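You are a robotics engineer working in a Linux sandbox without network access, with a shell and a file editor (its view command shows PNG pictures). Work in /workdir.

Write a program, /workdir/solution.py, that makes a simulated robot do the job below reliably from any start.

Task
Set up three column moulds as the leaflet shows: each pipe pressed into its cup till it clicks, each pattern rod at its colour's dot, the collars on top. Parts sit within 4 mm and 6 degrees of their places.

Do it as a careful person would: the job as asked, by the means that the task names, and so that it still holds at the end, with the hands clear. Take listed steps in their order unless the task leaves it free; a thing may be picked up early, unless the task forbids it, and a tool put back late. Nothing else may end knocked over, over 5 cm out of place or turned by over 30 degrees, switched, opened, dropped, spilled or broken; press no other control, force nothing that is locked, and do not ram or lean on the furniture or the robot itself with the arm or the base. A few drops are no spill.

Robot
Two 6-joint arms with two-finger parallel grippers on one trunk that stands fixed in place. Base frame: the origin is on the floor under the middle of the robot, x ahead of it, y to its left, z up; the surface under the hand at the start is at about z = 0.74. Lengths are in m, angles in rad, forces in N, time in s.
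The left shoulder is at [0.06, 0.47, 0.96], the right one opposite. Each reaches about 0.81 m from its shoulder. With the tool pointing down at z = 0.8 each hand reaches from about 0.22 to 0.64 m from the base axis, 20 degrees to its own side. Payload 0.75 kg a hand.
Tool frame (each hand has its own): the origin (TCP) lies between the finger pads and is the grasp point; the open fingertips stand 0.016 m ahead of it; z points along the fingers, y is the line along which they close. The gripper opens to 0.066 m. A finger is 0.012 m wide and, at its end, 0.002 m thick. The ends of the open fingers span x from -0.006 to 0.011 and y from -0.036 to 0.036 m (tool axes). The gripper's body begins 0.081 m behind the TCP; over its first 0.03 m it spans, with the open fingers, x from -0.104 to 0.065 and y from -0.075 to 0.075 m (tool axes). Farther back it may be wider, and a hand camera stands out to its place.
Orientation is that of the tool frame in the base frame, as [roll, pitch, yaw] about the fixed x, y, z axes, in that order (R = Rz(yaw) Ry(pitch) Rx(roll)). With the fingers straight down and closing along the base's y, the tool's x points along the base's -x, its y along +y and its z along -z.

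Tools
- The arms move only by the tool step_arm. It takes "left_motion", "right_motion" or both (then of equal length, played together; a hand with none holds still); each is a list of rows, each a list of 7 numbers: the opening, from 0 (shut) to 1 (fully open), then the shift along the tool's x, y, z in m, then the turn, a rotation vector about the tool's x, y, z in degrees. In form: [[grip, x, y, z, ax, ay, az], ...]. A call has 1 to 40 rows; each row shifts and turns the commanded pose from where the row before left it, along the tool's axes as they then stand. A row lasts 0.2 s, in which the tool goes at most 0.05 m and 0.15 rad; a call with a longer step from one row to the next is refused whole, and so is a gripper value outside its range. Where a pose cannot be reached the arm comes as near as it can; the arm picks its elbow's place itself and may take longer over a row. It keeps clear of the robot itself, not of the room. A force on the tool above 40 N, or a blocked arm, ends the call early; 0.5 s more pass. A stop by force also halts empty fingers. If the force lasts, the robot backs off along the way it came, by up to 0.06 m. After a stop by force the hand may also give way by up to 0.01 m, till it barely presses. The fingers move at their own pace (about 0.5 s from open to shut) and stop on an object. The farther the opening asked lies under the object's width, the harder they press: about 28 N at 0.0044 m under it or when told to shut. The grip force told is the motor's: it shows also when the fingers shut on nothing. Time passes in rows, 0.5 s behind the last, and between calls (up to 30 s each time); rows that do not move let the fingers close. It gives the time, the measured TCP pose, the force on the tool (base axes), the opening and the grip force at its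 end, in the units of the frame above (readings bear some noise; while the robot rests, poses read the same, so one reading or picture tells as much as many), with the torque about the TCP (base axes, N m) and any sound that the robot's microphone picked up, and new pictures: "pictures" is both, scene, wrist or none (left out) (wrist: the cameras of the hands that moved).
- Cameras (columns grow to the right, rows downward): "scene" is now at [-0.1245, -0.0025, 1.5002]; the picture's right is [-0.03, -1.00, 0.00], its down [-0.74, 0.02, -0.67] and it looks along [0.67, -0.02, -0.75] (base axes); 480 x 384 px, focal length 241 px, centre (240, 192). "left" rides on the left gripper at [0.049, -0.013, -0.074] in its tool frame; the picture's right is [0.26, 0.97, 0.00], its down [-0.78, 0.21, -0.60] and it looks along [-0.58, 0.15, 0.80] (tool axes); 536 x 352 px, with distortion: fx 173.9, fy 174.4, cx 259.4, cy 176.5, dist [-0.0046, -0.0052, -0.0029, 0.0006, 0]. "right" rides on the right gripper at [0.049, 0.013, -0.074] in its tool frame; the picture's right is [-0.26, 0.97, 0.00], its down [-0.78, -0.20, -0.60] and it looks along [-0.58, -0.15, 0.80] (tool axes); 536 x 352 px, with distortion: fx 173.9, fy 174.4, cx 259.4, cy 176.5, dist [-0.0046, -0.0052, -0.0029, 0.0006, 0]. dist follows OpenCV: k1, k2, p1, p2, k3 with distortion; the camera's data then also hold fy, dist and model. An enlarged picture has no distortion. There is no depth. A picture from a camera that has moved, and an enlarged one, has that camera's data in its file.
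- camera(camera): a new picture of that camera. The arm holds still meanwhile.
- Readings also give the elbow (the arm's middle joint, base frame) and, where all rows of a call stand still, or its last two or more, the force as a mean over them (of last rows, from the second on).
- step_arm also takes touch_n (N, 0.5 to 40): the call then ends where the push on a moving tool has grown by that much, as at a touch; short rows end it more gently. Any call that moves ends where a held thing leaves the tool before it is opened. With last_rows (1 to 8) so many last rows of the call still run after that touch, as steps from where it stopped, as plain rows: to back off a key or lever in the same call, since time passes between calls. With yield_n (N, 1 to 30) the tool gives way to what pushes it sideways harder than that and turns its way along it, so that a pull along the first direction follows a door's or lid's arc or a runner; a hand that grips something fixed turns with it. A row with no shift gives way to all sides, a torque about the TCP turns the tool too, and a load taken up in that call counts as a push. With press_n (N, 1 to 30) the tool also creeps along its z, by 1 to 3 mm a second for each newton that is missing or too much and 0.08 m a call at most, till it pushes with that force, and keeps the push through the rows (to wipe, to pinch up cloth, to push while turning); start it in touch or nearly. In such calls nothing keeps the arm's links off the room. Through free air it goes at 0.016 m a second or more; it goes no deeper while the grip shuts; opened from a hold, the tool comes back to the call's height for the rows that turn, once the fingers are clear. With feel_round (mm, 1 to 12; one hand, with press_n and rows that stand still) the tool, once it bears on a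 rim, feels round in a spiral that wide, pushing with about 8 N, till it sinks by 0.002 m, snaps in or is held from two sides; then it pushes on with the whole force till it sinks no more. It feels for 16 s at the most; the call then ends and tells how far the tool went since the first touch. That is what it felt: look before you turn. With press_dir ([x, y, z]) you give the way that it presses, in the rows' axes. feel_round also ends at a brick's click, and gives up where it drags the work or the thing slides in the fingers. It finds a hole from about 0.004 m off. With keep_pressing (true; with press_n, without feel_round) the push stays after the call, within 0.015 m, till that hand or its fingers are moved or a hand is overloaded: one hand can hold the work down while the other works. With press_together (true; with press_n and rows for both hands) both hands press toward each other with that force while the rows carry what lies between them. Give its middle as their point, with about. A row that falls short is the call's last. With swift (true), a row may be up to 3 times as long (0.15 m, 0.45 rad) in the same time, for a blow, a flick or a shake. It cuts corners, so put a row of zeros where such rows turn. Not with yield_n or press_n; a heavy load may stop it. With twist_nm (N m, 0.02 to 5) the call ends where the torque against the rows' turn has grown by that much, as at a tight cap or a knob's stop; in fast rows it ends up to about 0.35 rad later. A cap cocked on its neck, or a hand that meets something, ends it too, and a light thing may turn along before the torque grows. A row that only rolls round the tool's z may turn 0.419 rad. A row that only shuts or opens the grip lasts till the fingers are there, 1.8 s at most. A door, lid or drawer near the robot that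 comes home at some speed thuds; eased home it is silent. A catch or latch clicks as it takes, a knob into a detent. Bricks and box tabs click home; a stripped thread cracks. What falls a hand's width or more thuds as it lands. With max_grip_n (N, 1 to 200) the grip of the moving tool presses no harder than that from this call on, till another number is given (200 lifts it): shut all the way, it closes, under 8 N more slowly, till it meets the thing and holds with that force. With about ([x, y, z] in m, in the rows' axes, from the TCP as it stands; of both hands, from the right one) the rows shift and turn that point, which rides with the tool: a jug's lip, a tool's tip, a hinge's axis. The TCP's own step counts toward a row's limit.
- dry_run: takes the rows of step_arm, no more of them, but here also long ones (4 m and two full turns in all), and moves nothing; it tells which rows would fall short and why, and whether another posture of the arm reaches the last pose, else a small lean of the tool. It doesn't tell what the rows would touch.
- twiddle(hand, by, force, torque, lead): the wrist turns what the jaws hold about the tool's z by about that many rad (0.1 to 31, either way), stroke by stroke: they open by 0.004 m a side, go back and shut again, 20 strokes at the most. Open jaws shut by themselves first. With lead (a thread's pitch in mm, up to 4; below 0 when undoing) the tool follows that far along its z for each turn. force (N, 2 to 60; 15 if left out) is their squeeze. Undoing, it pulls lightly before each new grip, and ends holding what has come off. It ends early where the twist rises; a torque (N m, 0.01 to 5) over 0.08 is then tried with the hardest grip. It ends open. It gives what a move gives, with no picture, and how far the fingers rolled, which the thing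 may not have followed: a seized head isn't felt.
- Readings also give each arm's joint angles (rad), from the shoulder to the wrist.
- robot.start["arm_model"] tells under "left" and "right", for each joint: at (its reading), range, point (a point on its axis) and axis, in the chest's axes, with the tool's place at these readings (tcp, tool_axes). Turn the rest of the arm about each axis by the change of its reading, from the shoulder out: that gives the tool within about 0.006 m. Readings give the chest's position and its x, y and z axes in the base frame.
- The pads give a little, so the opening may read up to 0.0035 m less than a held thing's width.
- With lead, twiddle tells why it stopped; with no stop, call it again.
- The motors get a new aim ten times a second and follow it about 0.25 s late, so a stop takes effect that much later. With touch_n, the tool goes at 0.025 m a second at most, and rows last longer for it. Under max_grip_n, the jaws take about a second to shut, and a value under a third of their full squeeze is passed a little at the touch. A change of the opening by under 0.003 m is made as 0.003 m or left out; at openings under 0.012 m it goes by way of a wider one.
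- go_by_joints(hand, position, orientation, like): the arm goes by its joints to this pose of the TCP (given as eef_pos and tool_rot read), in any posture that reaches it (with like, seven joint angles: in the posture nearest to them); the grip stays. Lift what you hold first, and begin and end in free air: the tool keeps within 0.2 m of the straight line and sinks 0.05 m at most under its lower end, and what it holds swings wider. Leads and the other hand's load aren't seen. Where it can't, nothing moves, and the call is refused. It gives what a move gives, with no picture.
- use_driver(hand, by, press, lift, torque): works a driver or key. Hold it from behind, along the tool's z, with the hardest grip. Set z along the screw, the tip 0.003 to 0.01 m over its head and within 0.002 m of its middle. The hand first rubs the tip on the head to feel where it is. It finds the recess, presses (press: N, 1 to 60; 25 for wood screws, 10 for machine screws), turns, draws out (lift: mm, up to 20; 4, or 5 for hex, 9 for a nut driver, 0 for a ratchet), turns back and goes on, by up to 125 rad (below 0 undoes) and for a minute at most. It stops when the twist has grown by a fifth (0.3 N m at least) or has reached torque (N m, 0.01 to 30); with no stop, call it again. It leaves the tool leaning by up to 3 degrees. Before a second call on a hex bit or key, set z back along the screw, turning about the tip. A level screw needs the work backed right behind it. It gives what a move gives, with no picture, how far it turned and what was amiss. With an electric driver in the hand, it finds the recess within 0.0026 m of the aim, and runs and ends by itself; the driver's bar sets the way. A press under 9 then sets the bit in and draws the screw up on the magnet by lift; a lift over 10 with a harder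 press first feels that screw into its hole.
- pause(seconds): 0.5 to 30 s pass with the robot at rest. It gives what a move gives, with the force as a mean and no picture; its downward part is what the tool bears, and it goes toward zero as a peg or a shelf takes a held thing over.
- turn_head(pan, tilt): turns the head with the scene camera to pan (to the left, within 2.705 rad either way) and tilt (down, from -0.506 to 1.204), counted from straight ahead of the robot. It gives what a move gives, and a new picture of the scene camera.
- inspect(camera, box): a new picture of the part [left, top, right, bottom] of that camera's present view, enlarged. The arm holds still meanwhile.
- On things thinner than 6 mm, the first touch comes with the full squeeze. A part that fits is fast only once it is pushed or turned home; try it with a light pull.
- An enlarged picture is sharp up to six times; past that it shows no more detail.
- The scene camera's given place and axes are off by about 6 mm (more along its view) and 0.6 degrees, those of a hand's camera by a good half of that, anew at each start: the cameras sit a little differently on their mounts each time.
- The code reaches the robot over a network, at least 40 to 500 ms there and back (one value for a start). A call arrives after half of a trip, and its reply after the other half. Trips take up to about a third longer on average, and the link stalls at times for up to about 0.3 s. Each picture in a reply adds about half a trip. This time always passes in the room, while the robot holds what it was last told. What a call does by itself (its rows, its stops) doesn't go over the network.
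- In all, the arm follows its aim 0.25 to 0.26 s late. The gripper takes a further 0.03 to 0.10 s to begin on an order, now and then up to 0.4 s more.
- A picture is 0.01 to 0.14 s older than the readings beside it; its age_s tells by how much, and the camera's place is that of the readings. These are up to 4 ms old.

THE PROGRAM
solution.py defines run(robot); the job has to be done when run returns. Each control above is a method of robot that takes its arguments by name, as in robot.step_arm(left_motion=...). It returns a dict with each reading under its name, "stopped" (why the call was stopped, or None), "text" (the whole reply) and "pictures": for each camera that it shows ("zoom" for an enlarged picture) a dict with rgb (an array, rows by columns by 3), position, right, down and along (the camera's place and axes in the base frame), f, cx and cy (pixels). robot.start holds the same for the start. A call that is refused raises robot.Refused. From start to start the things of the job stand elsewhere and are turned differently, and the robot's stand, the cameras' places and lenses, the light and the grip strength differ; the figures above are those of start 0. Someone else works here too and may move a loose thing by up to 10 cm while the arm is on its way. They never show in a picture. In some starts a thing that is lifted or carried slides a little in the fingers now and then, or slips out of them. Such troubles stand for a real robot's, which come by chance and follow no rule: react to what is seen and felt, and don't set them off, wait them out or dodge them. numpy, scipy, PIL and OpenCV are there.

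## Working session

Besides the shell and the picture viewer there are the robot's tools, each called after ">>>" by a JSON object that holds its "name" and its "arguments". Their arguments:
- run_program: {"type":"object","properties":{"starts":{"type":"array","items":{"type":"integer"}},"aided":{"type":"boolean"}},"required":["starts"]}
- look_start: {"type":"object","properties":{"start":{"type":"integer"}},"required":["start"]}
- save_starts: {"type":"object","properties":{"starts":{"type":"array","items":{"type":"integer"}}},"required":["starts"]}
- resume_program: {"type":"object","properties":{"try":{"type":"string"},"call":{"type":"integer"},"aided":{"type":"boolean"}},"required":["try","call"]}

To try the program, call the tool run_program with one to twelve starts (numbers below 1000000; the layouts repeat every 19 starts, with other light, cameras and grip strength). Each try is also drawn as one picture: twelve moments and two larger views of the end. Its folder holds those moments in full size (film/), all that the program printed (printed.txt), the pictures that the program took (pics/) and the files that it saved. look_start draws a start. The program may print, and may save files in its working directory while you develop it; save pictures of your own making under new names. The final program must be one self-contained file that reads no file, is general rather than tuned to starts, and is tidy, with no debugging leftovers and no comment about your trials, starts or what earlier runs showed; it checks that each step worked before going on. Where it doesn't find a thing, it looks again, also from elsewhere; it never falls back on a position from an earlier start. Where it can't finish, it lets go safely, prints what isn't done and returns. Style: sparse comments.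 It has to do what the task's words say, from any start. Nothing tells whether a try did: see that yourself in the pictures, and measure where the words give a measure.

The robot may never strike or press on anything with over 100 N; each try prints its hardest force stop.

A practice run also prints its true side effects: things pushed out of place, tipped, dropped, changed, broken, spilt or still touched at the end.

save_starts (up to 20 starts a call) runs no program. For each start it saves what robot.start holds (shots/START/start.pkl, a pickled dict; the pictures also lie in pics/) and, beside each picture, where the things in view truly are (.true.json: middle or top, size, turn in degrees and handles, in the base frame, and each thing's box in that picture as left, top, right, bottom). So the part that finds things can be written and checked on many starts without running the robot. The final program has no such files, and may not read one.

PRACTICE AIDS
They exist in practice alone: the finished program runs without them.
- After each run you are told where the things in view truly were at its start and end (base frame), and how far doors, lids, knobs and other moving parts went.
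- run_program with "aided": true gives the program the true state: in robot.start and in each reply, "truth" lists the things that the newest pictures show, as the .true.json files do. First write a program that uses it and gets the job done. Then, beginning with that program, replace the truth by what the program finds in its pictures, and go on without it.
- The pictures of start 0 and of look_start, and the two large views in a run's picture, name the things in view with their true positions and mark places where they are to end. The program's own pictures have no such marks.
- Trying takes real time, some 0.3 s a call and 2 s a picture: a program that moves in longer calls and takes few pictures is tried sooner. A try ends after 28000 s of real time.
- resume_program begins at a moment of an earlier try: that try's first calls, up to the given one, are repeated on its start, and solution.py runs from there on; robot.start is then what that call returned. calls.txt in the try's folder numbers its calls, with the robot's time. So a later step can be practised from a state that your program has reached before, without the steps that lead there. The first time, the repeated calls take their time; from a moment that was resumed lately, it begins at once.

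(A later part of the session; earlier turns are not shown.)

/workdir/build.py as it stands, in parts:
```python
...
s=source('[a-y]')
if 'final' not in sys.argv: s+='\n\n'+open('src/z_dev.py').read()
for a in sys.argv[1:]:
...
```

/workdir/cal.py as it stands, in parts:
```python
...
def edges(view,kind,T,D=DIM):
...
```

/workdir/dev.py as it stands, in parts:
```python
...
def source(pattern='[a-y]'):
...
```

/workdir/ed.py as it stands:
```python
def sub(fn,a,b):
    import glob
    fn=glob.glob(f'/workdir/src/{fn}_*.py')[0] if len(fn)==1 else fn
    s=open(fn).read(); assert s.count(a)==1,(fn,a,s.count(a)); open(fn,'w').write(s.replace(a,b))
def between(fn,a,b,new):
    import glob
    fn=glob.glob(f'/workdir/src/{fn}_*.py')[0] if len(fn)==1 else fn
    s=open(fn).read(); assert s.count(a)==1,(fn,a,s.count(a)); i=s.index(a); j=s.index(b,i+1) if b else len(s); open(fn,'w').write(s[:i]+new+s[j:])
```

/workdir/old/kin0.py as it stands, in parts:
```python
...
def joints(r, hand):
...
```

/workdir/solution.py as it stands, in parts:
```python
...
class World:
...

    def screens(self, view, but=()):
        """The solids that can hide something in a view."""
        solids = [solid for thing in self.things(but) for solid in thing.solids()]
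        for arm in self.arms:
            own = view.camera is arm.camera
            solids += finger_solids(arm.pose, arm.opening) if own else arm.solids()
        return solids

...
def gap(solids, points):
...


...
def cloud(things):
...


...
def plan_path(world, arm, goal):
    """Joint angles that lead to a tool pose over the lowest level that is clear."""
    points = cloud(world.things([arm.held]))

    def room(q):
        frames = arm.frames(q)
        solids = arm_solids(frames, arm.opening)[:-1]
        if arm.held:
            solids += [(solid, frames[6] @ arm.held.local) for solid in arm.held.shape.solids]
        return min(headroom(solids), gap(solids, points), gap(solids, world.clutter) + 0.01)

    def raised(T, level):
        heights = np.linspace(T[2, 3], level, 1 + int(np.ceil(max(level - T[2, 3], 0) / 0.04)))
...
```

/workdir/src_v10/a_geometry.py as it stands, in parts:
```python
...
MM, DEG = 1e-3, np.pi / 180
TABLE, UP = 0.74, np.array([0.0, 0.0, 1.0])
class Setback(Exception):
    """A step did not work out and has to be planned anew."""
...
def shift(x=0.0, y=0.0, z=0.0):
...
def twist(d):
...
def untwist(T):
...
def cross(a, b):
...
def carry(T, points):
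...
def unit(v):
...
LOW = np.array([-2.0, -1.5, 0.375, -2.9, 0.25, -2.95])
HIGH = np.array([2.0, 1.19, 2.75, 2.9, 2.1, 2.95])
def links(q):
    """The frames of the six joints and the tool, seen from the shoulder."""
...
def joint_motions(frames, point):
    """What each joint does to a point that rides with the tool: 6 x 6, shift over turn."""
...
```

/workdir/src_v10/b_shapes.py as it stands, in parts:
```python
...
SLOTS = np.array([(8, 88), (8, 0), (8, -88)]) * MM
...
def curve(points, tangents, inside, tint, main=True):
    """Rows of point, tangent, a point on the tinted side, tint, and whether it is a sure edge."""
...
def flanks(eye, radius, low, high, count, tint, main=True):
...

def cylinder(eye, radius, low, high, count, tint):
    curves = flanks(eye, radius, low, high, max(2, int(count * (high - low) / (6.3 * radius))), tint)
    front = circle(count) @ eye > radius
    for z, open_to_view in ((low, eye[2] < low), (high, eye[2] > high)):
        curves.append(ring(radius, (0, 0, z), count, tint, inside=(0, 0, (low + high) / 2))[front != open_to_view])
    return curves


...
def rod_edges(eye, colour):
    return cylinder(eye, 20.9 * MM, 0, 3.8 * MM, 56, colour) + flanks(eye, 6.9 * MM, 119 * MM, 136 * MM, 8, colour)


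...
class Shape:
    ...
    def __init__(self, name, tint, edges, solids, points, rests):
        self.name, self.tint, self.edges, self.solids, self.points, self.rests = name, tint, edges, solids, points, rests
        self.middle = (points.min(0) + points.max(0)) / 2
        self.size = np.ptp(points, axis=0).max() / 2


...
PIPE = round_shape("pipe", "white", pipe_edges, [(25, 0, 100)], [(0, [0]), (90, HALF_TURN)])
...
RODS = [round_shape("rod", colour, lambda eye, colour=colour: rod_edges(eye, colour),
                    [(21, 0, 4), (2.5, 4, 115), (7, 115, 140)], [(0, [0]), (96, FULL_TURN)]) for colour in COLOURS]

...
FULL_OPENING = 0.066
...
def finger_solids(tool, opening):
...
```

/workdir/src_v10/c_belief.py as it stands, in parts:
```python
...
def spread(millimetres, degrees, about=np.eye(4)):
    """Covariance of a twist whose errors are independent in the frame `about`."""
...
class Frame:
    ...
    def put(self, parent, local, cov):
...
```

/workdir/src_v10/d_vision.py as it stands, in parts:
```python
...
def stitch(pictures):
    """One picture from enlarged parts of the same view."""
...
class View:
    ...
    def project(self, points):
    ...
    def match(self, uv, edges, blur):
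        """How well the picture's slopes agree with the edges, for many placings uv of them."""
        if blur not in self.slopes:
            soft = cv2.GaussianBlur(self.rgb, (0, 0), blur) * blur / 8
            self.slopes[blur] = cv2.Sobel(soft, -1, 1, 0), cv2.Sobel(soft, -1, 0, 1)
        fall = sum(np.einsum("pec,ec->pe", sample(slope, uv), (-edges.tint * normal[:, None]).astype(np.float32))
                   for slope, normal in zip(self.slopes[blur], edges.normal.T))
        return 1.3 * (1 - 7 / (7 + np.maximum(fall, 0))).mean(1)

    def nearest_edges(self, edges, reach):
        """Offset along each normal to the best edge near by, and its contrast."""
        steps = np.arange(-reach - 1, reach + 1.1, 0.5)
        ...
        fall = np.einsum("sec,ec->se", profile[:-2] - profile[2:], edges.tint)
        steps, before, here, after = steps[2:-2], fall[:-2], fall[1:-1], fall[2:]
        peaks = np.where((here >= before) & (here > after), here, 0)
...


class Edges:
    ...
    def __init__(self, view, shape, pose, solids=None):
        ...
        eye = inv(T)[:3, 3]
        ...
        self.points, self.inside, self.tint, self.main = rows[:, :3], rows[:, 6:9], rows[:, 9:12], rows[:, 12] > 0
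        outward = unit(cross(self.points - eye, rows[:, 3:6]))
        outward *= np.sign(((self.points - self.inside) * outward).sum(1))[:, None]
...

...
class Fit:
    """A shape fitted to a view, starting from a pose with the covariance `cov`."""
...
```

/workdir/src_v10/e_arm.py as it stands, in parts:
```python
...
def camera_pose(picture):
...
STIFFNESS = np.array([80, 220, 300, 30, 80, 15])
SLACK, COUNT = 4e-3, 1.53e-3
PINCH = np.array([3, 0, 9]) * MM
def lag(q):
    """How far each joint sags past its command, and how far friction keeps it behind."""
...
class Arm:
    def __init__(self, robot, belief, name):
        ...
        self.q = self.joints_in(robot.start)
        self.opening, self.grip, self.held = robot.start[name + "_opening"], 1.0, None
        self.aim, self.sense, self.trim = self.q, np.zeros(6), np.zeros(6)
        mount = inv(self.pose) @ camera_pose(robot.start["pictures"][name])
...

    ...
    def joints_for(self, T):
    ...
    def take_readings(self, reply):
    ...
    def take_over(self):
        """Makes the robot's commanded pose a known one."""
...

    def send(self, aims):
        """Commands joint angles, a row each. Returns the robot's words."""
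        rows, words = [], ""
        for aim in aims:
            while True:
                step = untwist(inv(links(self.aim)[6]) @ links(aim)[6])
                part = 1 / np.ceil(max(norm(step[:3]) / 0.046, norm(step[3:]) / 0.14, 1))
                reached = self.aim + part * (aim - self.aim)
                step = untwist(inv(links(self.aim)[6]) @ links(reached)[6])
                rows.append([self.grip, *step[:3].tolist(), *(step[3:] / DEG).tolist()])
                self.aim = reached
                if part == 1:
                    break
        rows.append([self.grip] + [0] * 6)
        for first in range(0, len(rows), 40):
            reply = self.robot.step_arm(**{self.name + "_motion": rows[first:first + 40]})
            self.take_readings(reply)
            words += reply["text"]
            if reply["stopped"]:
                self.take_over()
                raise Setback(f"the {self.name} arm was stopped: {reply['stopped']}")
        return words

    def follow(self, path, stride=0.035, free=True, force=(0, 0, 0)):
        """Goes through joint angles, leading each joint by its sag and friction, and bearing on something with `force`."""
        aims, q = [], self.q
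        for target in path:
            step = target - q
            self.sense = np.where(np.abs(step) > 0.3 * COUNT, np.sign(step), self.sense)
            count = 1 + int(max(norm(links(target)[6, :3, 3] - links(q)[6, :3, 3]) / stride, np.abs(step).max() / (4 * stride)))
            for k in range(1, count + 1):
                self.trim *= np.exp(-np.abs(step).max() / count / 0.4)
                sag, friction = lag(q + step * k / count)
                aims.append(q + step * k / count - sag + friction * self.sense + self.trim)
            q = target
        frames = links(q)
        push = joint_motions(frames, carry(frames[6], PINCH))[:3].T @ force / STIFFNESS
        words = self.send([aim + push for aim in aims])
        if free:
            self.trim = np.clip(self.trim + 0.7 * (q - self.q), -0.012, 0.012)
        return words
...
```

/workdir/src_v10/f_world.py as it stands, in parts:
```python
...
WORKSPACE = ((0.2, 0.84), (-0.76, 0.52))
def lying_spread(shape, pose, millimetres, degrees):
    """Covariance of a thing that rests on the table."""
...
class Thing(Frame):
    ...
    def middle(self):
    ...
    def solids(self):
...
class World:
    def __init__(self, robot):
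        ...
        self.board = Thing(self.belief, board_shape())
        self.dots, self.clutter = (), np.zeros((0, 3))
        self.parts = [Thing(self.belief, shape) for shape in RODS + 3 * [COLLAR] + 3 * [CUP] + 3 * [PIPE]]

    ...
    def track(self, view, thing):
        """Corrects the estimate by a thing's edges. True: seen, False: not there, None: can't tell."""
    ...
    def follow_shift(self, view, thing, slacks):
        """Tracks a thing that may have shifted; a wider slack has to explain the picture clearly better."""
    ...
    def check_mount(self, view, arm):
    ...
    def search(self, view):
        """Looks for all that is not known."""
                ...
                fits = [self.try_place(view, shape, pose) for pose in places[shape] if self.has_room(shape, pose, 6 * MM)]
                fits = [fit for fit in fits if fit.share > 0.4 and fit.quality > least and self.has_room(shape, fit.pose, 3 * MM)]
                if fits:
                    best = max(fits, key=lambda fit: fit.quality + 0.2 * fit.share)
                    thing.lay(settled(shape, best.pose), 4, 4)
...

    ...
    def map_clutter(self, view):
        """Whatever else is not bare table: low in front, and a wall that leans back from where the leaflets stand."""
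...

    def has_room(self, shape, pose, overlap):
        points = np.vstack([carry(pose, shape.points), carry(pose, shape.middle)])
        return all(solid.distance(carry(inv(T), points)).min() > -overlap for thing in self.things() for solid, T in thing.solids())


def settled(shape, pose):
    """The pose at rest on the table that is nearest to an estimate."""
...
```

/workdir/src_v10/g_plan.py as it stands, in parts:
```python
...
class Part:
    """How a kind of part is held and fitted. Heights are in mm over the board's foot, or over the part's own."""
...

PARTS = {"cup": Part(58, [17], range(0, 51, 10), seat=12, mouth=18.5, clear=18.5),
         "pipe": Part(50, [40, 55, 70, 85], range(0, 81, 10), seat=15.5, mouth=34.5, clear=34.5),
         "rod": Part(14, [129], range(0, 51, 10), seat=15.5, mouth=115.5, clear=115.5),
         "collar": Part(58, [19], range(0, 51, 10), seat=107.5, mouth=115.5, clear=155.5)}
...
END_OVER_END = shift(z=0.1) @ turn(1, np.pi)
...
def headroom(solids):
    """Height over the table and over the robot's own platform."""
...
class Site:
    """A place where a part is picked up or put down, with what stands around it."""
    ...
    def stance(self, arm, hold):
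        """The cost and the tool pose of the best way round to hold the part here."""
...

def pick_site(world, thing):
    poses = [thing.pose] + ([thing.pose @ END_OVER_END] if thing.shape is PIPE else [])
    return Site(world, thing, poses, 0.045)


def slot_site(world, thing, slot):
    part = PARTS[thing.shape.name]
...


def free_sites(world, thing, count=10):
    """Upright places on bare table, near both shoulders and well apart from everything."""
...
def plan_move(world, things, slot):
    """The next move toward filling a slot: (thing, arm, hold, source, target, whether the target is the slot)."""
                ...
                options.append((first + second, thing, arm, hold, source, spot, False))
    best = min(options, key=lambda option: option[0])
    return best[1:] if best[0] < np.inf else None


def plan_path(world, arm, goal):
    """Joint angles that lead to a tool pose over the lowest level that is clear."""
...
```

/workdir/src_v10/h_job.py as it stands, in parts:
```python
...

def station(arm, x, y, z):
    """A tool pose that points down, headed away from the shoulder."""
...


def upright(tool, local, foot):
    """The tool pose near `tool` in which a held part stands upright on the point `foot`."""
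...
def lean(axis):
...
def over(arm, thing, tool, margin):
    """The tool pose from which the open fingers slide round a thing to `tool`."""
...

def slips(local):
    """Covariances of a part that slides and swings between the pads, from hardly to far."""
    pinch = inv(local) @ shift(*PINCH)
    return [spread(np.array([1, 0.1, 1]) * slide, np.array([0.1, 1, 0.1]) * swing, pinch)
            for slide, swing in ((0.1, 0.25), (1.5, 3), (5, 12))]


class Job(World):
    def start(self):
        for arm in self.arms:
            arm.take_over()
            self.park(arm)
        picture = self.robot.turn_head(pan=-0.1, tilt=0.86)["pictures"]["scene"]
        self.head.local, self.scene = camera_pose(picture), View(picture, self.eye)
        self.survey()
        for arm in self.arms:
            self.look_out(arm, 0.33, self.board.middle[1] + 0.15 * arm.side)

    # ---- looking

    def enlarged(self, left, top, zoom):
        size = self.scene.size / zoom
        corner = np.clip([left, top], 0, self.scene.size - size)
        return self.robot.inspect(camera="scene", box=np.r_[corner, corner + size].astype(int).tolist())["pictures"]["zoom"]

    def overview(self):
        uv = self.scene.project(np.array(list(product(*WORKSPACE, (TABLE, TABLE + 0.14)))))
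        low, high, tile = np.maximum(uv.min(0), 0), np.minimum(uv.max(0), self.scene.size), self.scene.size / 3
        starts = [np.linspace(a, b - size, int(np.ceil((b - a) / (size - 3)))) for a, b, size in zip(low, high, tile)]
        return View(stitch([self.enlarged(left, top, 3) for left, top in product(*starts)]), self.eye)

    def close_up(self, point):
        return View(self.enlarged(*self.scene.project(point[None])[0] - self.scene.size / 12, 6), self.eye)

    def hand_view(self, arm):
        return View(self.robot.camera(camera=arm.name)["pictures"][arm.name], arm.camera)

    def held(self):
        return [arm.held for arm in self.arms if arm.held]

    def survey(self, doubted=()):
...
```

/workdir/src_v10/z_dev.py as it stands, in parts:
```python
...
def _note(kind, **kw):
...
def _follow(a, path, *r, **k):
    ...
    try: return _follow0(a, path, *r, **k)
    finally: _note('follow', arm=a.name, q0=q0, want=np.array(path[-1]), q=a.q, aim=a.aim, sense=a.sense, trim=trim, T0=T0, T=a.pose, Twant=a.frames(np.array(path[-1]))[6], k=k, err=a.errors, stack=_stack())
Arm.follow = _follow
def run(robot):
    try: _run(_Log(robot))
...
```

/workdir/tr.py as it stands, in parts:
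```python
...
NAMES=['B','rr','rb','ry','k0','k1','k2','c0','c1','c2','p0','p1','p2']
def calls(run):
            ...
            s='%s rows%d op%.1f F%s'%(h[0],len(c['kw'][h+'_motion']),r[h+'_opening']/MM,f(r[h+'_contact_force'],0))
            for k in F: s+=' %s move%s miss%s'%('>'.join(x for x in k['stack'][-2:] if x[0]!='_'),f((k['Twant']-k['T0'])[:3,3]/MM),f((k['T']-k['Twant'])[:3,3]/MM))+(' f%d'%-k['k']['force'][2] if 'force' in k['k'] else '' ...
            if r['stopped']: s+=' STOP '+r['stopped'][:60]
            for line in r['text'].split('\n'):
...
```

View /workdir/m.png

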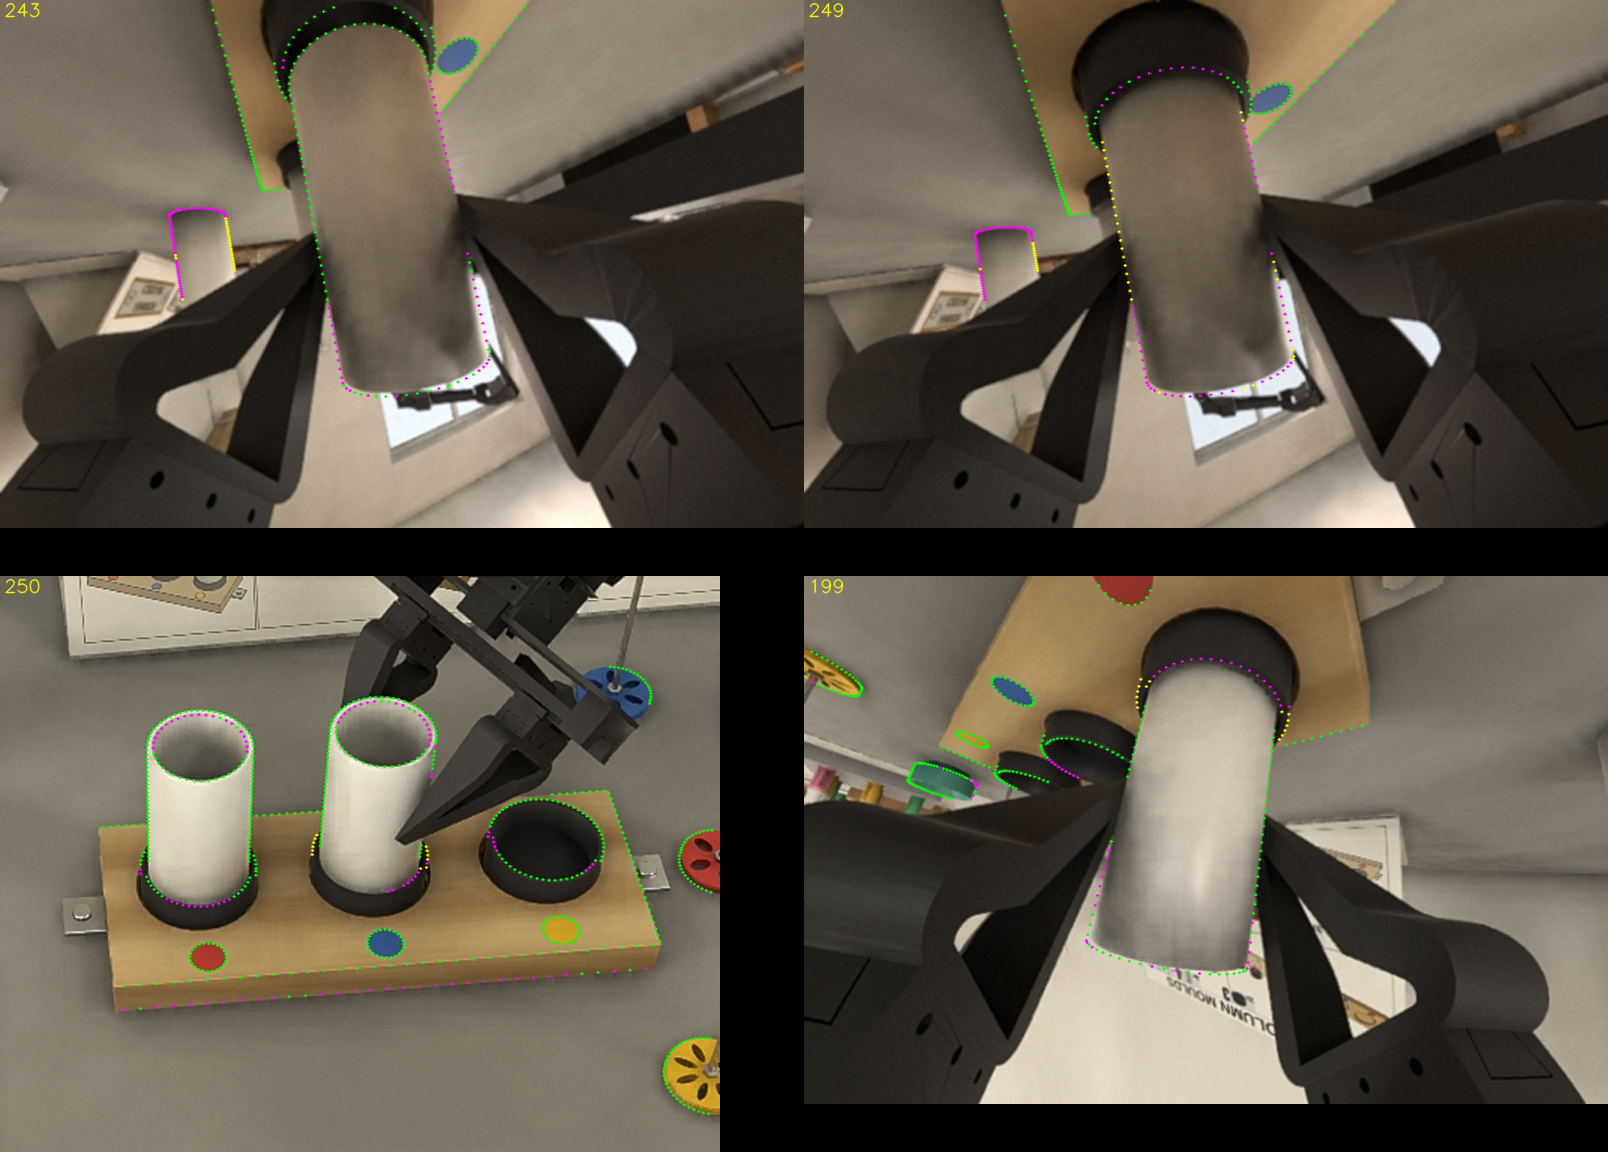

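```bash
cd /workdir; export OMP_NUM_THREADS=1; python3 - <<'E'
from tr import *
C=calls('010_start3'); seen=set()
for n,c in enumerate(C):
    r=c['r']
    if isinstance(r,dict) and r.get('truth'):
        T=r['truth']; T=T['things'] if isinstance(T,dict) else T
        for t in T:
            if 'collar' in t['name'] and t['centre'][2]<0.756:
                k=tuple(np.round(t['centre'][:2],2))
                if k not in seen: seen.add(k); print(n,r.get('time_s'),t['centre'])
for n,c in enumerate(C):
    X=[NAMES[k['i']] for m,k in c['notes'] if m=='track' and k['r'] is False and NAMES[k['i']][0]=='k']
    if X: print(n,X,end='; ')
E
```

```text
0 0.0 [0.305, -0.434, 0.754]
0 0.0 [0.476, -0.446, 0.754]
0 0.0 [0.637, -0.445, 0.754]
549 547.0 [0.64, -0.397, 0.754]
550 None [0.642, -0.384, 0.754]
551 None [0.644, -0.352, 0.754]
605 598.6 [0.476, -0.445, 0.754]
550 ['k2']; 556 ['k2']; 
```

```bash
cd /workdir; export OMP_NUM_THREADS=1; python3 - <<'E'
from ed import *
between('b','def cylinder(','def cylinder(' if 0 else '    curves = flanks', '''def dome(eye, radius, z, sense, count, tint):
    centre = z * UP
    sight = unit(centre - eye)
    along = sense * unit(UP - sight * sight[2])
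    across, a = cross(sight, along), ((np.arange(count) + 0.5) / count - 0.5)[:, None] * np.pi
    return curve(centre + radius * (np.cos(a) * along + np.sin(a) * across), np.cos(a) * across - np.sin(a) * along, centre, tint)


def cylinder(eye, radius, low, high, count, tint):
''')
sub('b','''    return cylinder(eye, 20.9 * MM, 0, 3.8 * MM, 56, colour) + flanks(eye, 6.9 * MM, 119 * MM, 136 * MM, 8, colour)''',
'''    knob = [dome(eye, 7 * MM, z * MM, sense, 11, colour) for z, sense in ((117.5, -1), (133.3, 1))]
    return cylinder(eye, 20.9 * MM, 0, 3.8 * MM, 48, colour) + flanks(eye, 6.9 * MM, 117.5 * MM, 133.3 * MM, 6, colour) + knob''')
sub('b','(2.5, 4, 115), (7, 115, 140)','(2.5, 4, 111), (7, 111, 140)')
sub('b','''        self.size = np.ptp(points, axis=0).max() / 2
''','''        self.size = np.ptp(points, axis=0).max() / 2
''')
sub('d','''        return 1.3 * (1 - 7 / (7 + np.maximum(fall, 0))).mean(1)''','''        return 1.3 * (1 - 7 / (7 + np.maximum(fall, -edges.reverse * fall))).mean(1)''')
sub('d','''        steps, before, here''','''        fall = np.where(edges.reverse * fall < 0, -edges.reverse * fall, fall)
        steps, before, here''')
sub('d','''        outward = unit(cross(self.points - eye''','''        # in the hand's shadow a white pipe may be darker than what lies behind it
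        self.reverse = np.float32(0.6 * (shape is PIPE and solids is not None and view.dist is not None)) * self.main
        outward = unit(cross(self.points - eye''')
E
cat > t.py <<'E'
from tr import *
exec(source('[a-e]'))
rows={}
for run in ('010_start3','010_start6'):
  C=calls(run)
  for n,c in enumerate(C):
    if c['name']!='camera': continue
    p=list(c['r']['pictures'].values())[0]
    for k in {k['i']:k for m,k in c['notes'] if m=='track' and k['i']>=10 and k['slot'] is None and k['share']>0.9}.values():
        class Cam: pose=k['cam']
        v=View(p,Cam); cov=spread(1.5,1.5,shift(z=.05))
        if norm(k['cam'][:3,3]-k['pose'][:3,3])>0.5: continue
        f1=Fit(v,PIPE,k['pose'],cov,[])
        P=PIPE; PIPE=None; f0=Fit(v,P,k['pose'],cov,[]); PIPE=P
        if f0.share>0.5: rows.setdefault('held' if k['held'] is not None else 'free',[]).append([f0.quality,f1.quality,norm(carry(f0.pose-k['pose'],P.middle))/MM,norm(carry(f1.pose-k['pose'],P.middle))/MM])
for k,R in rows.items(): print(k,len(R)); print(np.percentile(R,[5,25,50,75,95],axis=0).T)
E
python3 t.py
```

```text
free 58
[[0.6  0.92 0.96 1.   1.  ]
 [0.79 0.94 0.97 1.   1.  ]
 [0.06 0.17 0.27 0.5  2.68]
 [0.06 0.17 0.32 0.57 1.33]]
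held 48
[[0.65 0.71 0.95 0.97 0.98]
 [0.92 0.95 0.96 0.97 0.98]
 [0.03 0.13 0.3  0.41 1.06]
 [0.05 0.25 0.38 0.83 1.13]]
```

```bash
cd /workdir; export OMP_NUM_THREADS=1; python3 - <<'E'
from ed import *
sub('d','''        fall = np.where(edges.reverse * fall < 0, -edges.reverse * fall, fall)
''','''        fall = np.maximum(fall, -edges.reverse * fall)
''')
between('e','    def send(self, aims):',None,'''    def send(self, aims):
        """Commands joint angles, a row each. Returns what was heard."""
        rows, heard = [], ""
        for aim in aims:
            while True:
                step = untwist(inv(links(self.aim)[6]) @ links(aim)[6])
                part = 1 / np.ceil(max(norm(step[:3]) / 0.046, norm(step[3:]) / 0.14, 1))
                reached = self.aim + part * (aim - self.aim)
                step = untwist(inv(links(self.aim)[6]) @ links(reached)[6])
                rows.append([self.grip, *step[:3].tolist(), *(step[3:] / DEG).tolist()])
                self.aim = reached
                if part == 1:
                    break
        rows.append([self.grip] + [0] * 6)
        for first in range(0, len(rows), 40):
            reply = self.robot.step_arm(**{self.name + "_motion": rows[first:first + 40]})
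            self.take_readings(reply)
            heard += str(reply.get("heard") or "")
            if reply["stopped"]:
                self.take_over()
                raise Setback(f"the {self.name} arm was stopped: {reply['stopped']}")
        return heard

    def lead(self, q):
        """The command that brings the joints to q against their sag and friction."""
        sag, friction = lag(q)
        return q - sag + friction * self.sense + self.trim

    def follow(self, path, stride=0.035, free=True):
        """Goes through joint angles; in free air it learns from how far it falls short."""
        aims, q = [], self.q
        for target in path:
            step = target - q
            self.sense = np.where(np.abs(step) > 0.3 * COUNT, np.sign(step), self.sense)
            count = 1 + int(max(norm(links(target)[6, :3, 3] - links(q)[6, :3, 3]) / stride, np.abs(step).max() / (4 * stride)))
            for k in range(1, count + 1):
                self.trim *= np.exp(-np.abs(step).max() / count / 0.4)
                aims.append(self.lead(q + step * k / count))
            q = target
        heard = self.send(aims)
        if free:
            self.trim = np.clip(self.trim + 0.4 * (q - self.q), -0.012, 0.012)
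        return heard

    def glide(self, *poses, stride=0.012, free=True):
        """Moves the tool along straight lines."""
        path = []
        for start, end in zip((self.pose, *poses), poses):
            step = untwist(inv(start) @ end)
            count = 1 + int(norm(step[:3]) / 0.03)
            path += [self.joints_for(start @ twist(step * k / count)) for k in range(1, count + 1)]
        return self.follow(np.clip(path, LOW - 0.02, HIGH + 0.02), stride, free)

    def press(self, force):
        """Bears straight down for a moment, through the give of the joints."""
        frames = links(self.q)
        give = joint_motions(frames, carry(frames[6], PINCH))[:3].T @ (-force * UP) / STIFFNESS
        return self.send([self.lead(self.q) + part * give for part in (0.4, 0.7, 0.9, 1, 1, 1, 1, 0.4, 0)])

    def set_grip(self, opening):
        self.grip = float(np.clip(opening / FULL_OPENING, 0, 1))
        self.send([self.aim] * 2)
''')
between('g','PARTS = {','SPINS','''PARTS = {"cup": Part(58, [17], range(0, 51, 10), seat=11.5, mouth=18.5, clear=18.5),
         "pipe": Part(50, [40, 55, 70, 85], range(0, 81, 10), seat=16.5, mouth=33.5, clear=33.5),
         "rod": Part(14, [127], range(0, 51, 10), seat=16.5, mouth=116.5, clear=116.5),
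         "collar": Part(58, [19], range(0, 51, 10), seat=107, mouth=116.5, clear=156.5)}
''')
E
grep -n "rest\|known" src/f_world.py | head -40
```

```text
7:    """Covariance of a thing that rests on the table."""
15:        self.shape, self.known, self.slot, self.moves = shape, False, None, 0
25:        self.known, self.slot = True, None
40:        return [thing for thing in [self.board] + self.parts if thing.known and thing not in but]
52:        if thing.shape is CUP and self.board.known:
99:        """Looks for all that is not known."""
104:                if thing.known:
113:                    thing.known = bool(self.track(view, thing))
114:            if self.board.known and not self.dots:
149:    """The pose at rest on the table that is nearest to an estimate."""
150:    rest = min((poses[0] for poses in shape.rests), key=lambda T: abs(T[2, 2] - pose[2, 2]))
151:    axis = 2 if abs(rest[2, 2]) < 0.7 else 0
152:    rest = turn(2, np.arctan2(pose[1, axis], pose[0, axis]) - np.arctan2(rest[1, axis], rest[0, axis])) @ rest
153:    return shift(*carry(pose - rest, shape.middle)[:2]) @ rest
```

```bash
cd /workdir; export OMP_NUM_THREADS=1; python3 - <<'E'
from ed import *
sub('f','''        self.shape, self.known, self.slot, self.moves = shape, False, None, 0
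''','''        self.shape, self.known, self.slot = shape, False, None
        self.moves = self.doubts = 0
''')
sub('f','''        self.known, self.slot = True, None
        self.put(None, pose, lying_spread(self.shape, pose, millimetres, degrees))
''','''        self.known, self.slot, self.doubts = True, None, 0
        self.put(None, pose, lying_spread(self.shape, pose, millimetres, degrees))

    def lose(self):
        self.known, self.slot = False, None
        self.put(None, self.pose, 0)
''')
sub('f','''        self.dots, self.clutter = (), np.zeros((0, 3))
''','''        self.dots, self.clutter, self.ghosts = (), np.zeros((0, 3)), []
''')
sub('f','''                fits = [fit for fit in fits if fit.share > 0.4 and fit.quality > least and self.has_room(shape, fit.pose, 3 * MM)]
''','''                fits = [fit for fit in fits if fit.share > 0.4 and fit.quality > least and self.has_room(shape, fit.pose, 3 * MM)
                        and sum(norm(carry(fit.pose, shape.middle) - ghost) < 0.012 for ghost in self.ghosts) < 3]
''')
sub('f','''    def has_room(self, shape, pose, overlap):
        points = np.vstack([carry(pose, shape.points), carry(pose, shape.middle)])
        return all(solid.distance(carry(inv(T), points)).min() > -overlap for thing in self.things() for solid, T in thing.solids())
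''','''    def has_room(self, shape, pose, overlap, but=()):
        points = np.vstack([carry(pose, shape.points), carry(pose, shape.middle)])
        return all(solid.distance(carry(inv(T), points)).min() > -overlap for thing in self.things(but) for solid, T in thing.solids())
''')
sub('e','''        self.opening, self.grip, self.held = robot.start[name + "_opening"], 1.0, None
''','''        self.opening, self.grip, self.held, self.held_at = robot.start[name + "_opening"], 1.0, None, 0
''')
sub('e','''                raise Setback(f"the {self.name} arm was stopped: {reply['stopped']}")
        return heard
''','''                raise Setback(f"the {self.name} arm was stopped: {reply['stopped']}")
            if self.has_lost():
                self.take_over()
                raise Setback(f"a {self.held.shape.name} slipped out of the fingers")
        return heard

    def has_lost(self):
        return self.held and self.opening < self.held_at - 6 * MM
''')
sub('g','''"rod": Part(14, [127], range(0, 51, 10),''','''"rod": Part(14, [127], range(0, 81, 10),''')
between('g','def pick_site','def slot_site','''def pick_site(world, thing):
    poses = [thing.pose] + ([thing.pose @ END_OVER_END] if thing.shape is PIPE else [])
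    return Site(world, thing, poses, 0.04)


''')
between('h','def slips(local):',None,'''def slips(local):
    """Covariances of a part that slides and swings between the pads, from hardly to far."""
    pinch = inv(local) @ shift(*PINCH)
    return [spread(np.array([1, 0.1, 1]) * slide, np.array([0.1, 1, 0.1]) * swing, pinch)
            for slide, swing in ((0.1, 0.25), (1.5, 3), (5, 12))]


def shoves(thing):
    return [lying_spread(thing.shape, thing.pose, slide, swing) for slide, swing in ((0.1, 0.1), (3, 3), (8, 8))]


class Job(World):

    # ---- looking

    def enlarged(self, left, top, zoom):
        size = self.scene.size / zoom
        corner = np.clip([left, top], 0, self.scene.size - size)
        return self.robot.inspect(camera="scene", box=np.r_[corner, corner + size].astype(int).tolist())["pictures"]["zoom"]

    def overview(self):
        uv = self.scene.project(np.array(list(product(*WORKSPACE, (TABLE, TABLE + 0.14)))))
        low, high, tile = np.maximum(uv.min(0), 0), np.minimum(uv.max(0), self.scene.size), self.scene.size / 3
        starts = [np.linspace(a, b - size, int(np.ceil((b - a) / (size - 3)))) for a, b, size in zip(low, high, tile)]
        return View(stitch([self.enlarged(left, top, 3) for left, top in product(*starts)]), self.eye)

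    def close_up(self, point):
        return View(self.enlarged(*self.scene.project(point[None])[0] - self.scene.size / 12, 6), self.eye)

    def hand_view(self, arm):
        view = View(self.robot.camera(camera=arm.name)["pictures"][arm.name], arm.camera)
        if not arm.held:
            self.check_mount(view, arm)
        return view

    def scan(self, view, focus=None):
        """Corrects all estimates by a picture. Returns whether the thing in focus was seen."""
        seen = {}
        for thing in sorted(self.things(), key=lambda thing: (thing.parent is not view.camera.parent,
                                                              thing is not self.board, thing is not focus)):
            if thing.parent in self.arms:
                seen[thing] = self.follow_shift(view, thing, slips(thing.local))
            elif thing is focus and thing.slot is None:
                seen[thing] = self.follow_shift(view, thing, shoves(thing))
            else:
                seen[thing] = self.track(view, thing)
            thing.doubts = 0 if seen[thing] else thing.doubts + (seen[thing] is False)
        return seen.get(focus)

    def look(self, arm, focus=None):
        return self.scan(self.hand_view(arm), focus)

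    def watch(self, arm, thing):
        """Measures a part against what is round it, from the hand and from the head."""
        return {self.look(arm, thing), self.scan(self.close_up(thing.pose[:3, 3]), thing)}

    def loose(self):
        return [thing for thing in self.things([self.board]) if thing.slot is None and thing.parent not in self.arms]

    def missing(self):
        return {thing for thing in [self.board] + self.parts if not thing.known}

    def survey(self):
        view = self.overview()
        self.scan(view)
        for thing in self.loose():
            if thing.doubts:
                thing.lose()
        self.search(view)
        if self.board.known and not len(self.clutter):
            self.map_clutter(view)

    def hunt(self):
        """Looks for what is missing: from the head with the arms out of the way, then from the hands."""
        for arm in self.arms:
            self.park(arm)
        self.survey()
        for arm, (x, y) in product(self.arms[::-1], LOOK_OUTS):
            if self.missing() and not arm.held:
                self.travel(arm, station(arm, x, y * arm.side, 1.0))
                view = self.hand_view(arm)
                self.scan(view)
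                self.search(view)
        self.not_found = self.missing()

    # ---- moving

    def park(self, arm):
        goal = station(arm, 0.27, 0.6 * arm.side, 1.05)
        if norm(goal[:3, 3] - arm.pose[:3, 3]) > 0.06:
            arm.follow(plan_path(self, arm, goal))

    def travel(self, arm, goal):
        self.park(self.arms[arm is self.arms[0]])
        arm.follow(plan_path(self, arm, goal))

    def sight(self, arm, thing):
        if not (self.look(arm, thing) or self.scan(self.close_up(thing.middle), thing) or thing.doubts == 0):
            self.ghosts.append(thing.middle)
            thing.lose()
            raise Setback(f"a {thing.shape.name} is not where it was")

    def reach(self, arm, thing, goal):
        """Brings the open hand to the pose goal(), till the pictures agree."""
        for _ in range(3):
            arm.glide(goal())
            self.sight(arm, thing)
            miss = untwist(inv(arm.pose @ shift(*PINCH)) @ goal() @ shift(*PINCH))
            if (np.abs(miss) < np.r_[2.5 * MM, 1.7 * MM, 2.5 * MM, [2 * DEG] * 3]).all():
                return

    def pick(self, arm, thing, site, hold):
        part, tool = PARTS[thing.shape.name], site.stance(arm, hold)[1]
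        sunk = max(0, 2.5 * MM - headroom(finger_solids(tool, part.gape)[:2]))
        hold = inv(thing.pose) @ tool @ shift(z=-sunk / max(-tool[2, 2], 0.5))
        arm.grip = part.gape / FULL_OPENING
        self.travel(arm, over(arm, thing, thing.pose @ hold, 0.035))
        thing.doubts += 1
        self.sight(arm, thing)
        self.reach(arm, thing, lambda: over(arm, thing, thing.pose @ hold, 0.008))
        self.reach(arm, thing, lambda: thing.pose @ hold)
        arm.set_grip(0)
        if not -5 * MM < arm.opening - part.width < 2.5 * MM:
            arm.set_grip(part.gape)
            self.ghosts.append(thing.middle)
            thing.lose()
            raise Setback(f"the fingers missed a {thing.shape.name}")
        local = inv(arm.pose) @ thing.pose
        if thing.shape is PIPE and local[2, 2] > 0:
            local = local @ END_OVER_END
        pinch = shift(*PINCH)
        local = pinch @ twist(np.r_[0, 0, 0, cross(local[:3, 2], unit(local[:3, 2] * [1, 0, 1]))]) @ inv(pinch) @ local
        local[1, 3] = 0
        thing.put(arm, local, spread((1.5, 0.5, 1.5), (0.6, 2.5, 0.6), inv(local) @ pinch))
        arm.held, arm.held_at, thing.moves = thing, arm.opening, thing.moves + 1
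        arm.glide(shift(z=site.rise - 0.015) @ arm.pose)
        self.look(arm)

    def bring(self, arm, site, foot):
        tool = site.stance(arm, inv(arm.held.local))[1]
        if tool is None:
            raise Setback(f"a {arm.held.shape.name} is badly held")
        self.travel(arm, upright(tool, arm.held.local, foot + 0.022 * UP))
        self.watch(arm, arm.held)

    def line_up(self, arm, foot, tolerance):
        """Brings the held part upright to the point foot(), till the pictures agree."""
        thing = arm.held
        for _ in range(4):
            arm.glide(upright(arm.pose, thing.local, foot()))
            self.watch(arm, thing)
            if norm((foot() - thing.pose[:3, 3]) * [1, 1, 0.5]) < tolerance and lean(thing.pose[:3, 2]) < 2 * DEG:
                return

    def release(self, arm, parent, local, cov):
        thing, arm.held = arm.held, None
        thing.put(parent, local, cov)
        arm.set_grip(PARTS[thing.shape.name].gape)
        self.look(arm, thing)
        arm.glide(over(arm, thing, arm.pose, 0.03))

    def set_down(self, arm, site):
        thing, spot = arm.held, site.poses[0][:3, 3]
        self.bring(arm, site, spot)
        if any(other.doubts for other in self.loose()):
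            self.survey()
        if not self.has_room(thing.shape, site.poses[0], -0.01, [thing]):
            raise Setback("the place is taken")
        self.line_up(arm, lambda: spot + 0.006 * UP, 5 * MM)
        arm.glide(upright(arm.pose, thing.local, thing.pose[:3, 3] * [1, 1, 0] + (TABLE - 2 * MM) * UP), free=False)
        self.look(arm)
        pose = settled(thing.shape, thing.pose)
        self.release(arm, None, pose, lying_spread(thing.shape, pose, 1.5, 1))

    def put_aside(self, arm):
        hold = inv(arm.held.local)
        self.set_down(arm, min(free_sites(self, arm.held), key=lambda site: site.stance(arm, hold)[0]))

    # ---- the moulds

    def seated(self, slot, name):
        return next((thing for thing in self.things() if thing.slot == slot and thing.shape.name == name), None)

    def axis_point(self, slot, height, names=("pipe", "cup")):
        """The point at a height on the axis of what already stands in a slot."""
        point = carry(self.board.pose, np.r_[SLOTS[slot], height])
        socket = next(filter(None, [self.seated(slot, name) for name in names]), None)
        if socket:
            point[:2] = carry(socket.pose, (height - PARTS[socket.shape.name].seat) * UP)[:2]
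        return point

    def height(self, thing):
        return carry(inv(self.board.pose), thing.pose[:3, 3])[2]

    def lower(self, arm, slot, level, stride):
        heights = self.height(arm.held) - 1 * MM, level
        arm.glide(*[upright(arm.pose, arm.held.local, self.axis_point(slot, z)) for z in heights], stride=stride, free=False)
        self.watch(arm, arm.held)

    def enter(self, arm, slot):
        thing, part = arm.held, PARTS[arm.held.shape.name]
        for _ in range(6):
            self.line_up(arm, lambda: self.axis_point(slot, part.mouth + 7 * MM), 2.5 * MM)
            self.lower(arm, slot, max(part.seat - 2 * MM, part.mouth - 9 * MM), 0.004)
            if self.height(thing) < part.mouth - 3.5 * MM:
                return
        raise Setback(f"a {thing.shape.name} did not go in")

    def fit(self, arm, site, slot):
        thing, part = arm.held, PARTS[arm.held.shape.name]
        self.bring(arm, site, self.axis_point(slot, part.clear))
        if part.clear > part.mouth:
            self.line_up(arm, lambda: self.axis_point(slot, part.clear + 6 * MM, ["rod"]), 3 * MM)
        self.enter(arm, slot)
        for _ in range(6):
            if self.height(thing) > part.seat + 2.5 * MM:
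                self.lower(arm, slot, max(part.seat - 2 * MM, self.height(thing) - 0.04), 0.008)
        if self.height(thing) > part.seat + 5 * MM:
            raise Setback(f"a {thing.shape.name} is stuck")
        if thing.shape is PIPE and not any(arm.press(force) for force in (12, 16, 20, 24, 28)):
            print("no click")
        foot = carry(inv(self.board.pose), self.axis_point(slot, part.seat))
        thing.slot = slot
        self.release(arm, self.board, shift(*foot), spread((0.8, 0.8, 0.7), 0.7))
        if self.watch(arm, thing) - {None} == {False}:
            thing.lose()
            raise Setback(f"a {thing.shape.name} does not sit in its place")

    def open_steps(self):
        """The places to fill, in the leaflet's order and from the farthest, each with the parts that suit it."""
        def distance(slot):
            return min(norm(self.axis_point(slot, 0, ()) - arm.shoulder[:3, 3]) for arm in self.arms)

        names = list(PARTS)
        for name, slot in product(names, sorted(range(3), key=distance, reverse=True)):
            if not self.seated(slot, name) and all(self.seated(slot, before) for before in names[:names.index(name)]):
                yield slot, [thing for thing in self.loose() if thing.shape.name == name
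                             and (name != "rod" or thing.shape.tint == self.dots[slot])]

    def advance(self):
        """Makes one move. Returns False if none is left."""
        for arm in self.arms:
            if arm.held:
                self.put_aside(arm)
        if self.missing() - self.not_found:
            self.hunt()
        elif any(thing.doubts > 1 for thing in self.loose()):
            self.survey()
            return True
        for slot, things in self.open_steps() if self.board.known else ():
            move = plan_move(self, things, slot)
            if move:
                thing, arm, hold, source, target, final = move
                self.pick(arm, thing, source, hold)
                self.fit(arm, target, slot) if final else self.set_down(arm, target)
                return True
        return False

    def recover(self):
        for arm in self.arms:
            if arm.held:
                with suppress(Setback):
                    arm.set_grip(0)
            if arm.has_lost():
                thing, arm.held = arm.held, None
                thing.lose()
                self.not_found.discard(thing)

    def start(self):
        for arm in self.arms:
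            arm.take_over()
            self.park(arm)
        picture = self.robot.turn_head(pan=-0.1, tilt=0.86)["pictures"]["scene"]
        self.head.local, self.scene = camera_pose(picture), View(picture, self.eye)
        self.hunt()
        for arm in self.arms if self.board.known else ():
            self.travel(arm, station(arm, 0.33, arm.side * max(arm.side * self.board.middle[1] + 0.15, 0.02), 1.0))
            self.look(arm)

    def work(self):
        self.start()
        setbacks = 0
        for _ in range(60):
            try:
                if setbacks > 9 or not self.advance():
                    break
            except Setback as why:
                print("setback:", why)
                setbacks += 1
                self.recover()
        for arm in self.arms:
            self.park(arm)
        for name, slot in product(PARTS, range(3)):
            if not self.seated(slot, name):
                print(f"not done: the {name} of mould {slot + 1}")


def run(robot):
    Job(robot).work()
''')
sub('h','''def station(arm''','''LOOK_OUTS = [(0.3, 0.1), (0.5, 0.2), (0.3, 0.4), (0.52, 0.45)]


def station(arm''')
sub('g','''    best = min(options, key=lambda option: option[0])
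    return best[1:] if best[0] < np.inf else None''','''    best = min(options, key=lambda option: option[0], default=[np.inf])
    return best[1:] if best[0] < np.inf else None''')
sub('src/z_dev.py','''def run(robot):''','''_press0 = Arm.press
def _press(a, force):
    h = _press0(a, force); _note('press', force=force, heard=h); return h
Arm.press = _press
def run(robot):''')
sub('src/z_dev.py',"k=k, err","k=dict(k, r=r), err")
E
grep -n "heard" runs/010_start3/calls.txt | head -3; python3 - <<'E'
from tr import *
for run in ('010_start3','010_start6','009_start3','009_start6'):
    print([(n,c['r']['heard']) for n,c in enumerate(calls(run)) if isinstance(c['r'],dict) and 'heard' in c['r']])
E
```

```text
[(210, 'snap'), (260, 'snap'), (352, 'snap')]
[(193, 'snap')]
[]
[]
```

```bash
cd /workdir; export OMP_NUM_THREADS=1; python3 - <<'E'
from ed import *
sub('f','''        self.shape, self.known, self.slot = shape, False, None
''','''        self.shape, self.known, self.hunted, self.slot = shape, False, False, None
''')
sub('f','''        self.known, self.slot = False, None
        self.put''','''        self.known, self.hunted, self.slot = False, False, None
        self.put''')
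sub('h','''    def missing(self):
        return {thing for thing in [self.board] + self.parts if not thing.known}

''','')
sub('f','''    def screens(self''','''    def missing(self):
        return [thing for thing in [self.board] + self.parts if not thing.known]

    def screens(self''')
sub('h','''        self.not_found = self.missing()
''','''        for thing in self.missing():
            thing.hunted = True
''')
sub('h','''        if self.missing() - self.not_found:''','''        if not all(thing.hunted for thing in self.missing()):''')
sub('h','''                self.not_found.discard(thing)
''','')
sub('g','''    points = cloud(world.things([arm.held]))

''','''    points, unseen = cloud(world.things([arm.held])), 0.13 * bool(world.missing())

''')
sub('g','''        return min(headroom(solids), gap(solids, points), gap(solids, world.clutter) + 0.01)''','''        return min(max(headroom(solids) - unseen, min(headroom(solids), 0.01)), gap(solids, points), gap(solids, world.clutter) + 0.01)''')
sub('tr.py',"+(' f%d'%-k['k']['force'][2] if 'force' in k['k'] else '')","")
sub('tr.py',"            if r['stopped']:","            s+=''.join(' press%d'%k['force'] for m,k in c['notes'] if m=='press')\n            if r['stopped']:")
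E
python3 build.py; python3 -m pyflakes solution.py 2>/dev/null | head; cat build.py
```

```text
built for run 11 1423 lines
import sys,os,glob
from dev import source
s=source('[a-y]')
if 'final' not in sys.argv: s+='\n\n'+open('src/z_dev.py').read()
for a in sys.argv[1:]:
    if a.endswith('.py'): s+='\n\n'+open(a).read()
compile(s,'solution.py','exec'); open('solution.py','w').write(s)
os.makedirs('builds',exist_ok=True); n=max(int(os.path.basename(r)[:3]) for r in glob.glob('runs/*'))+1; open(f'builds/{n:03d}.py','w').write(s); print('built for run',n,len(s.splitlines()),'lines')
```

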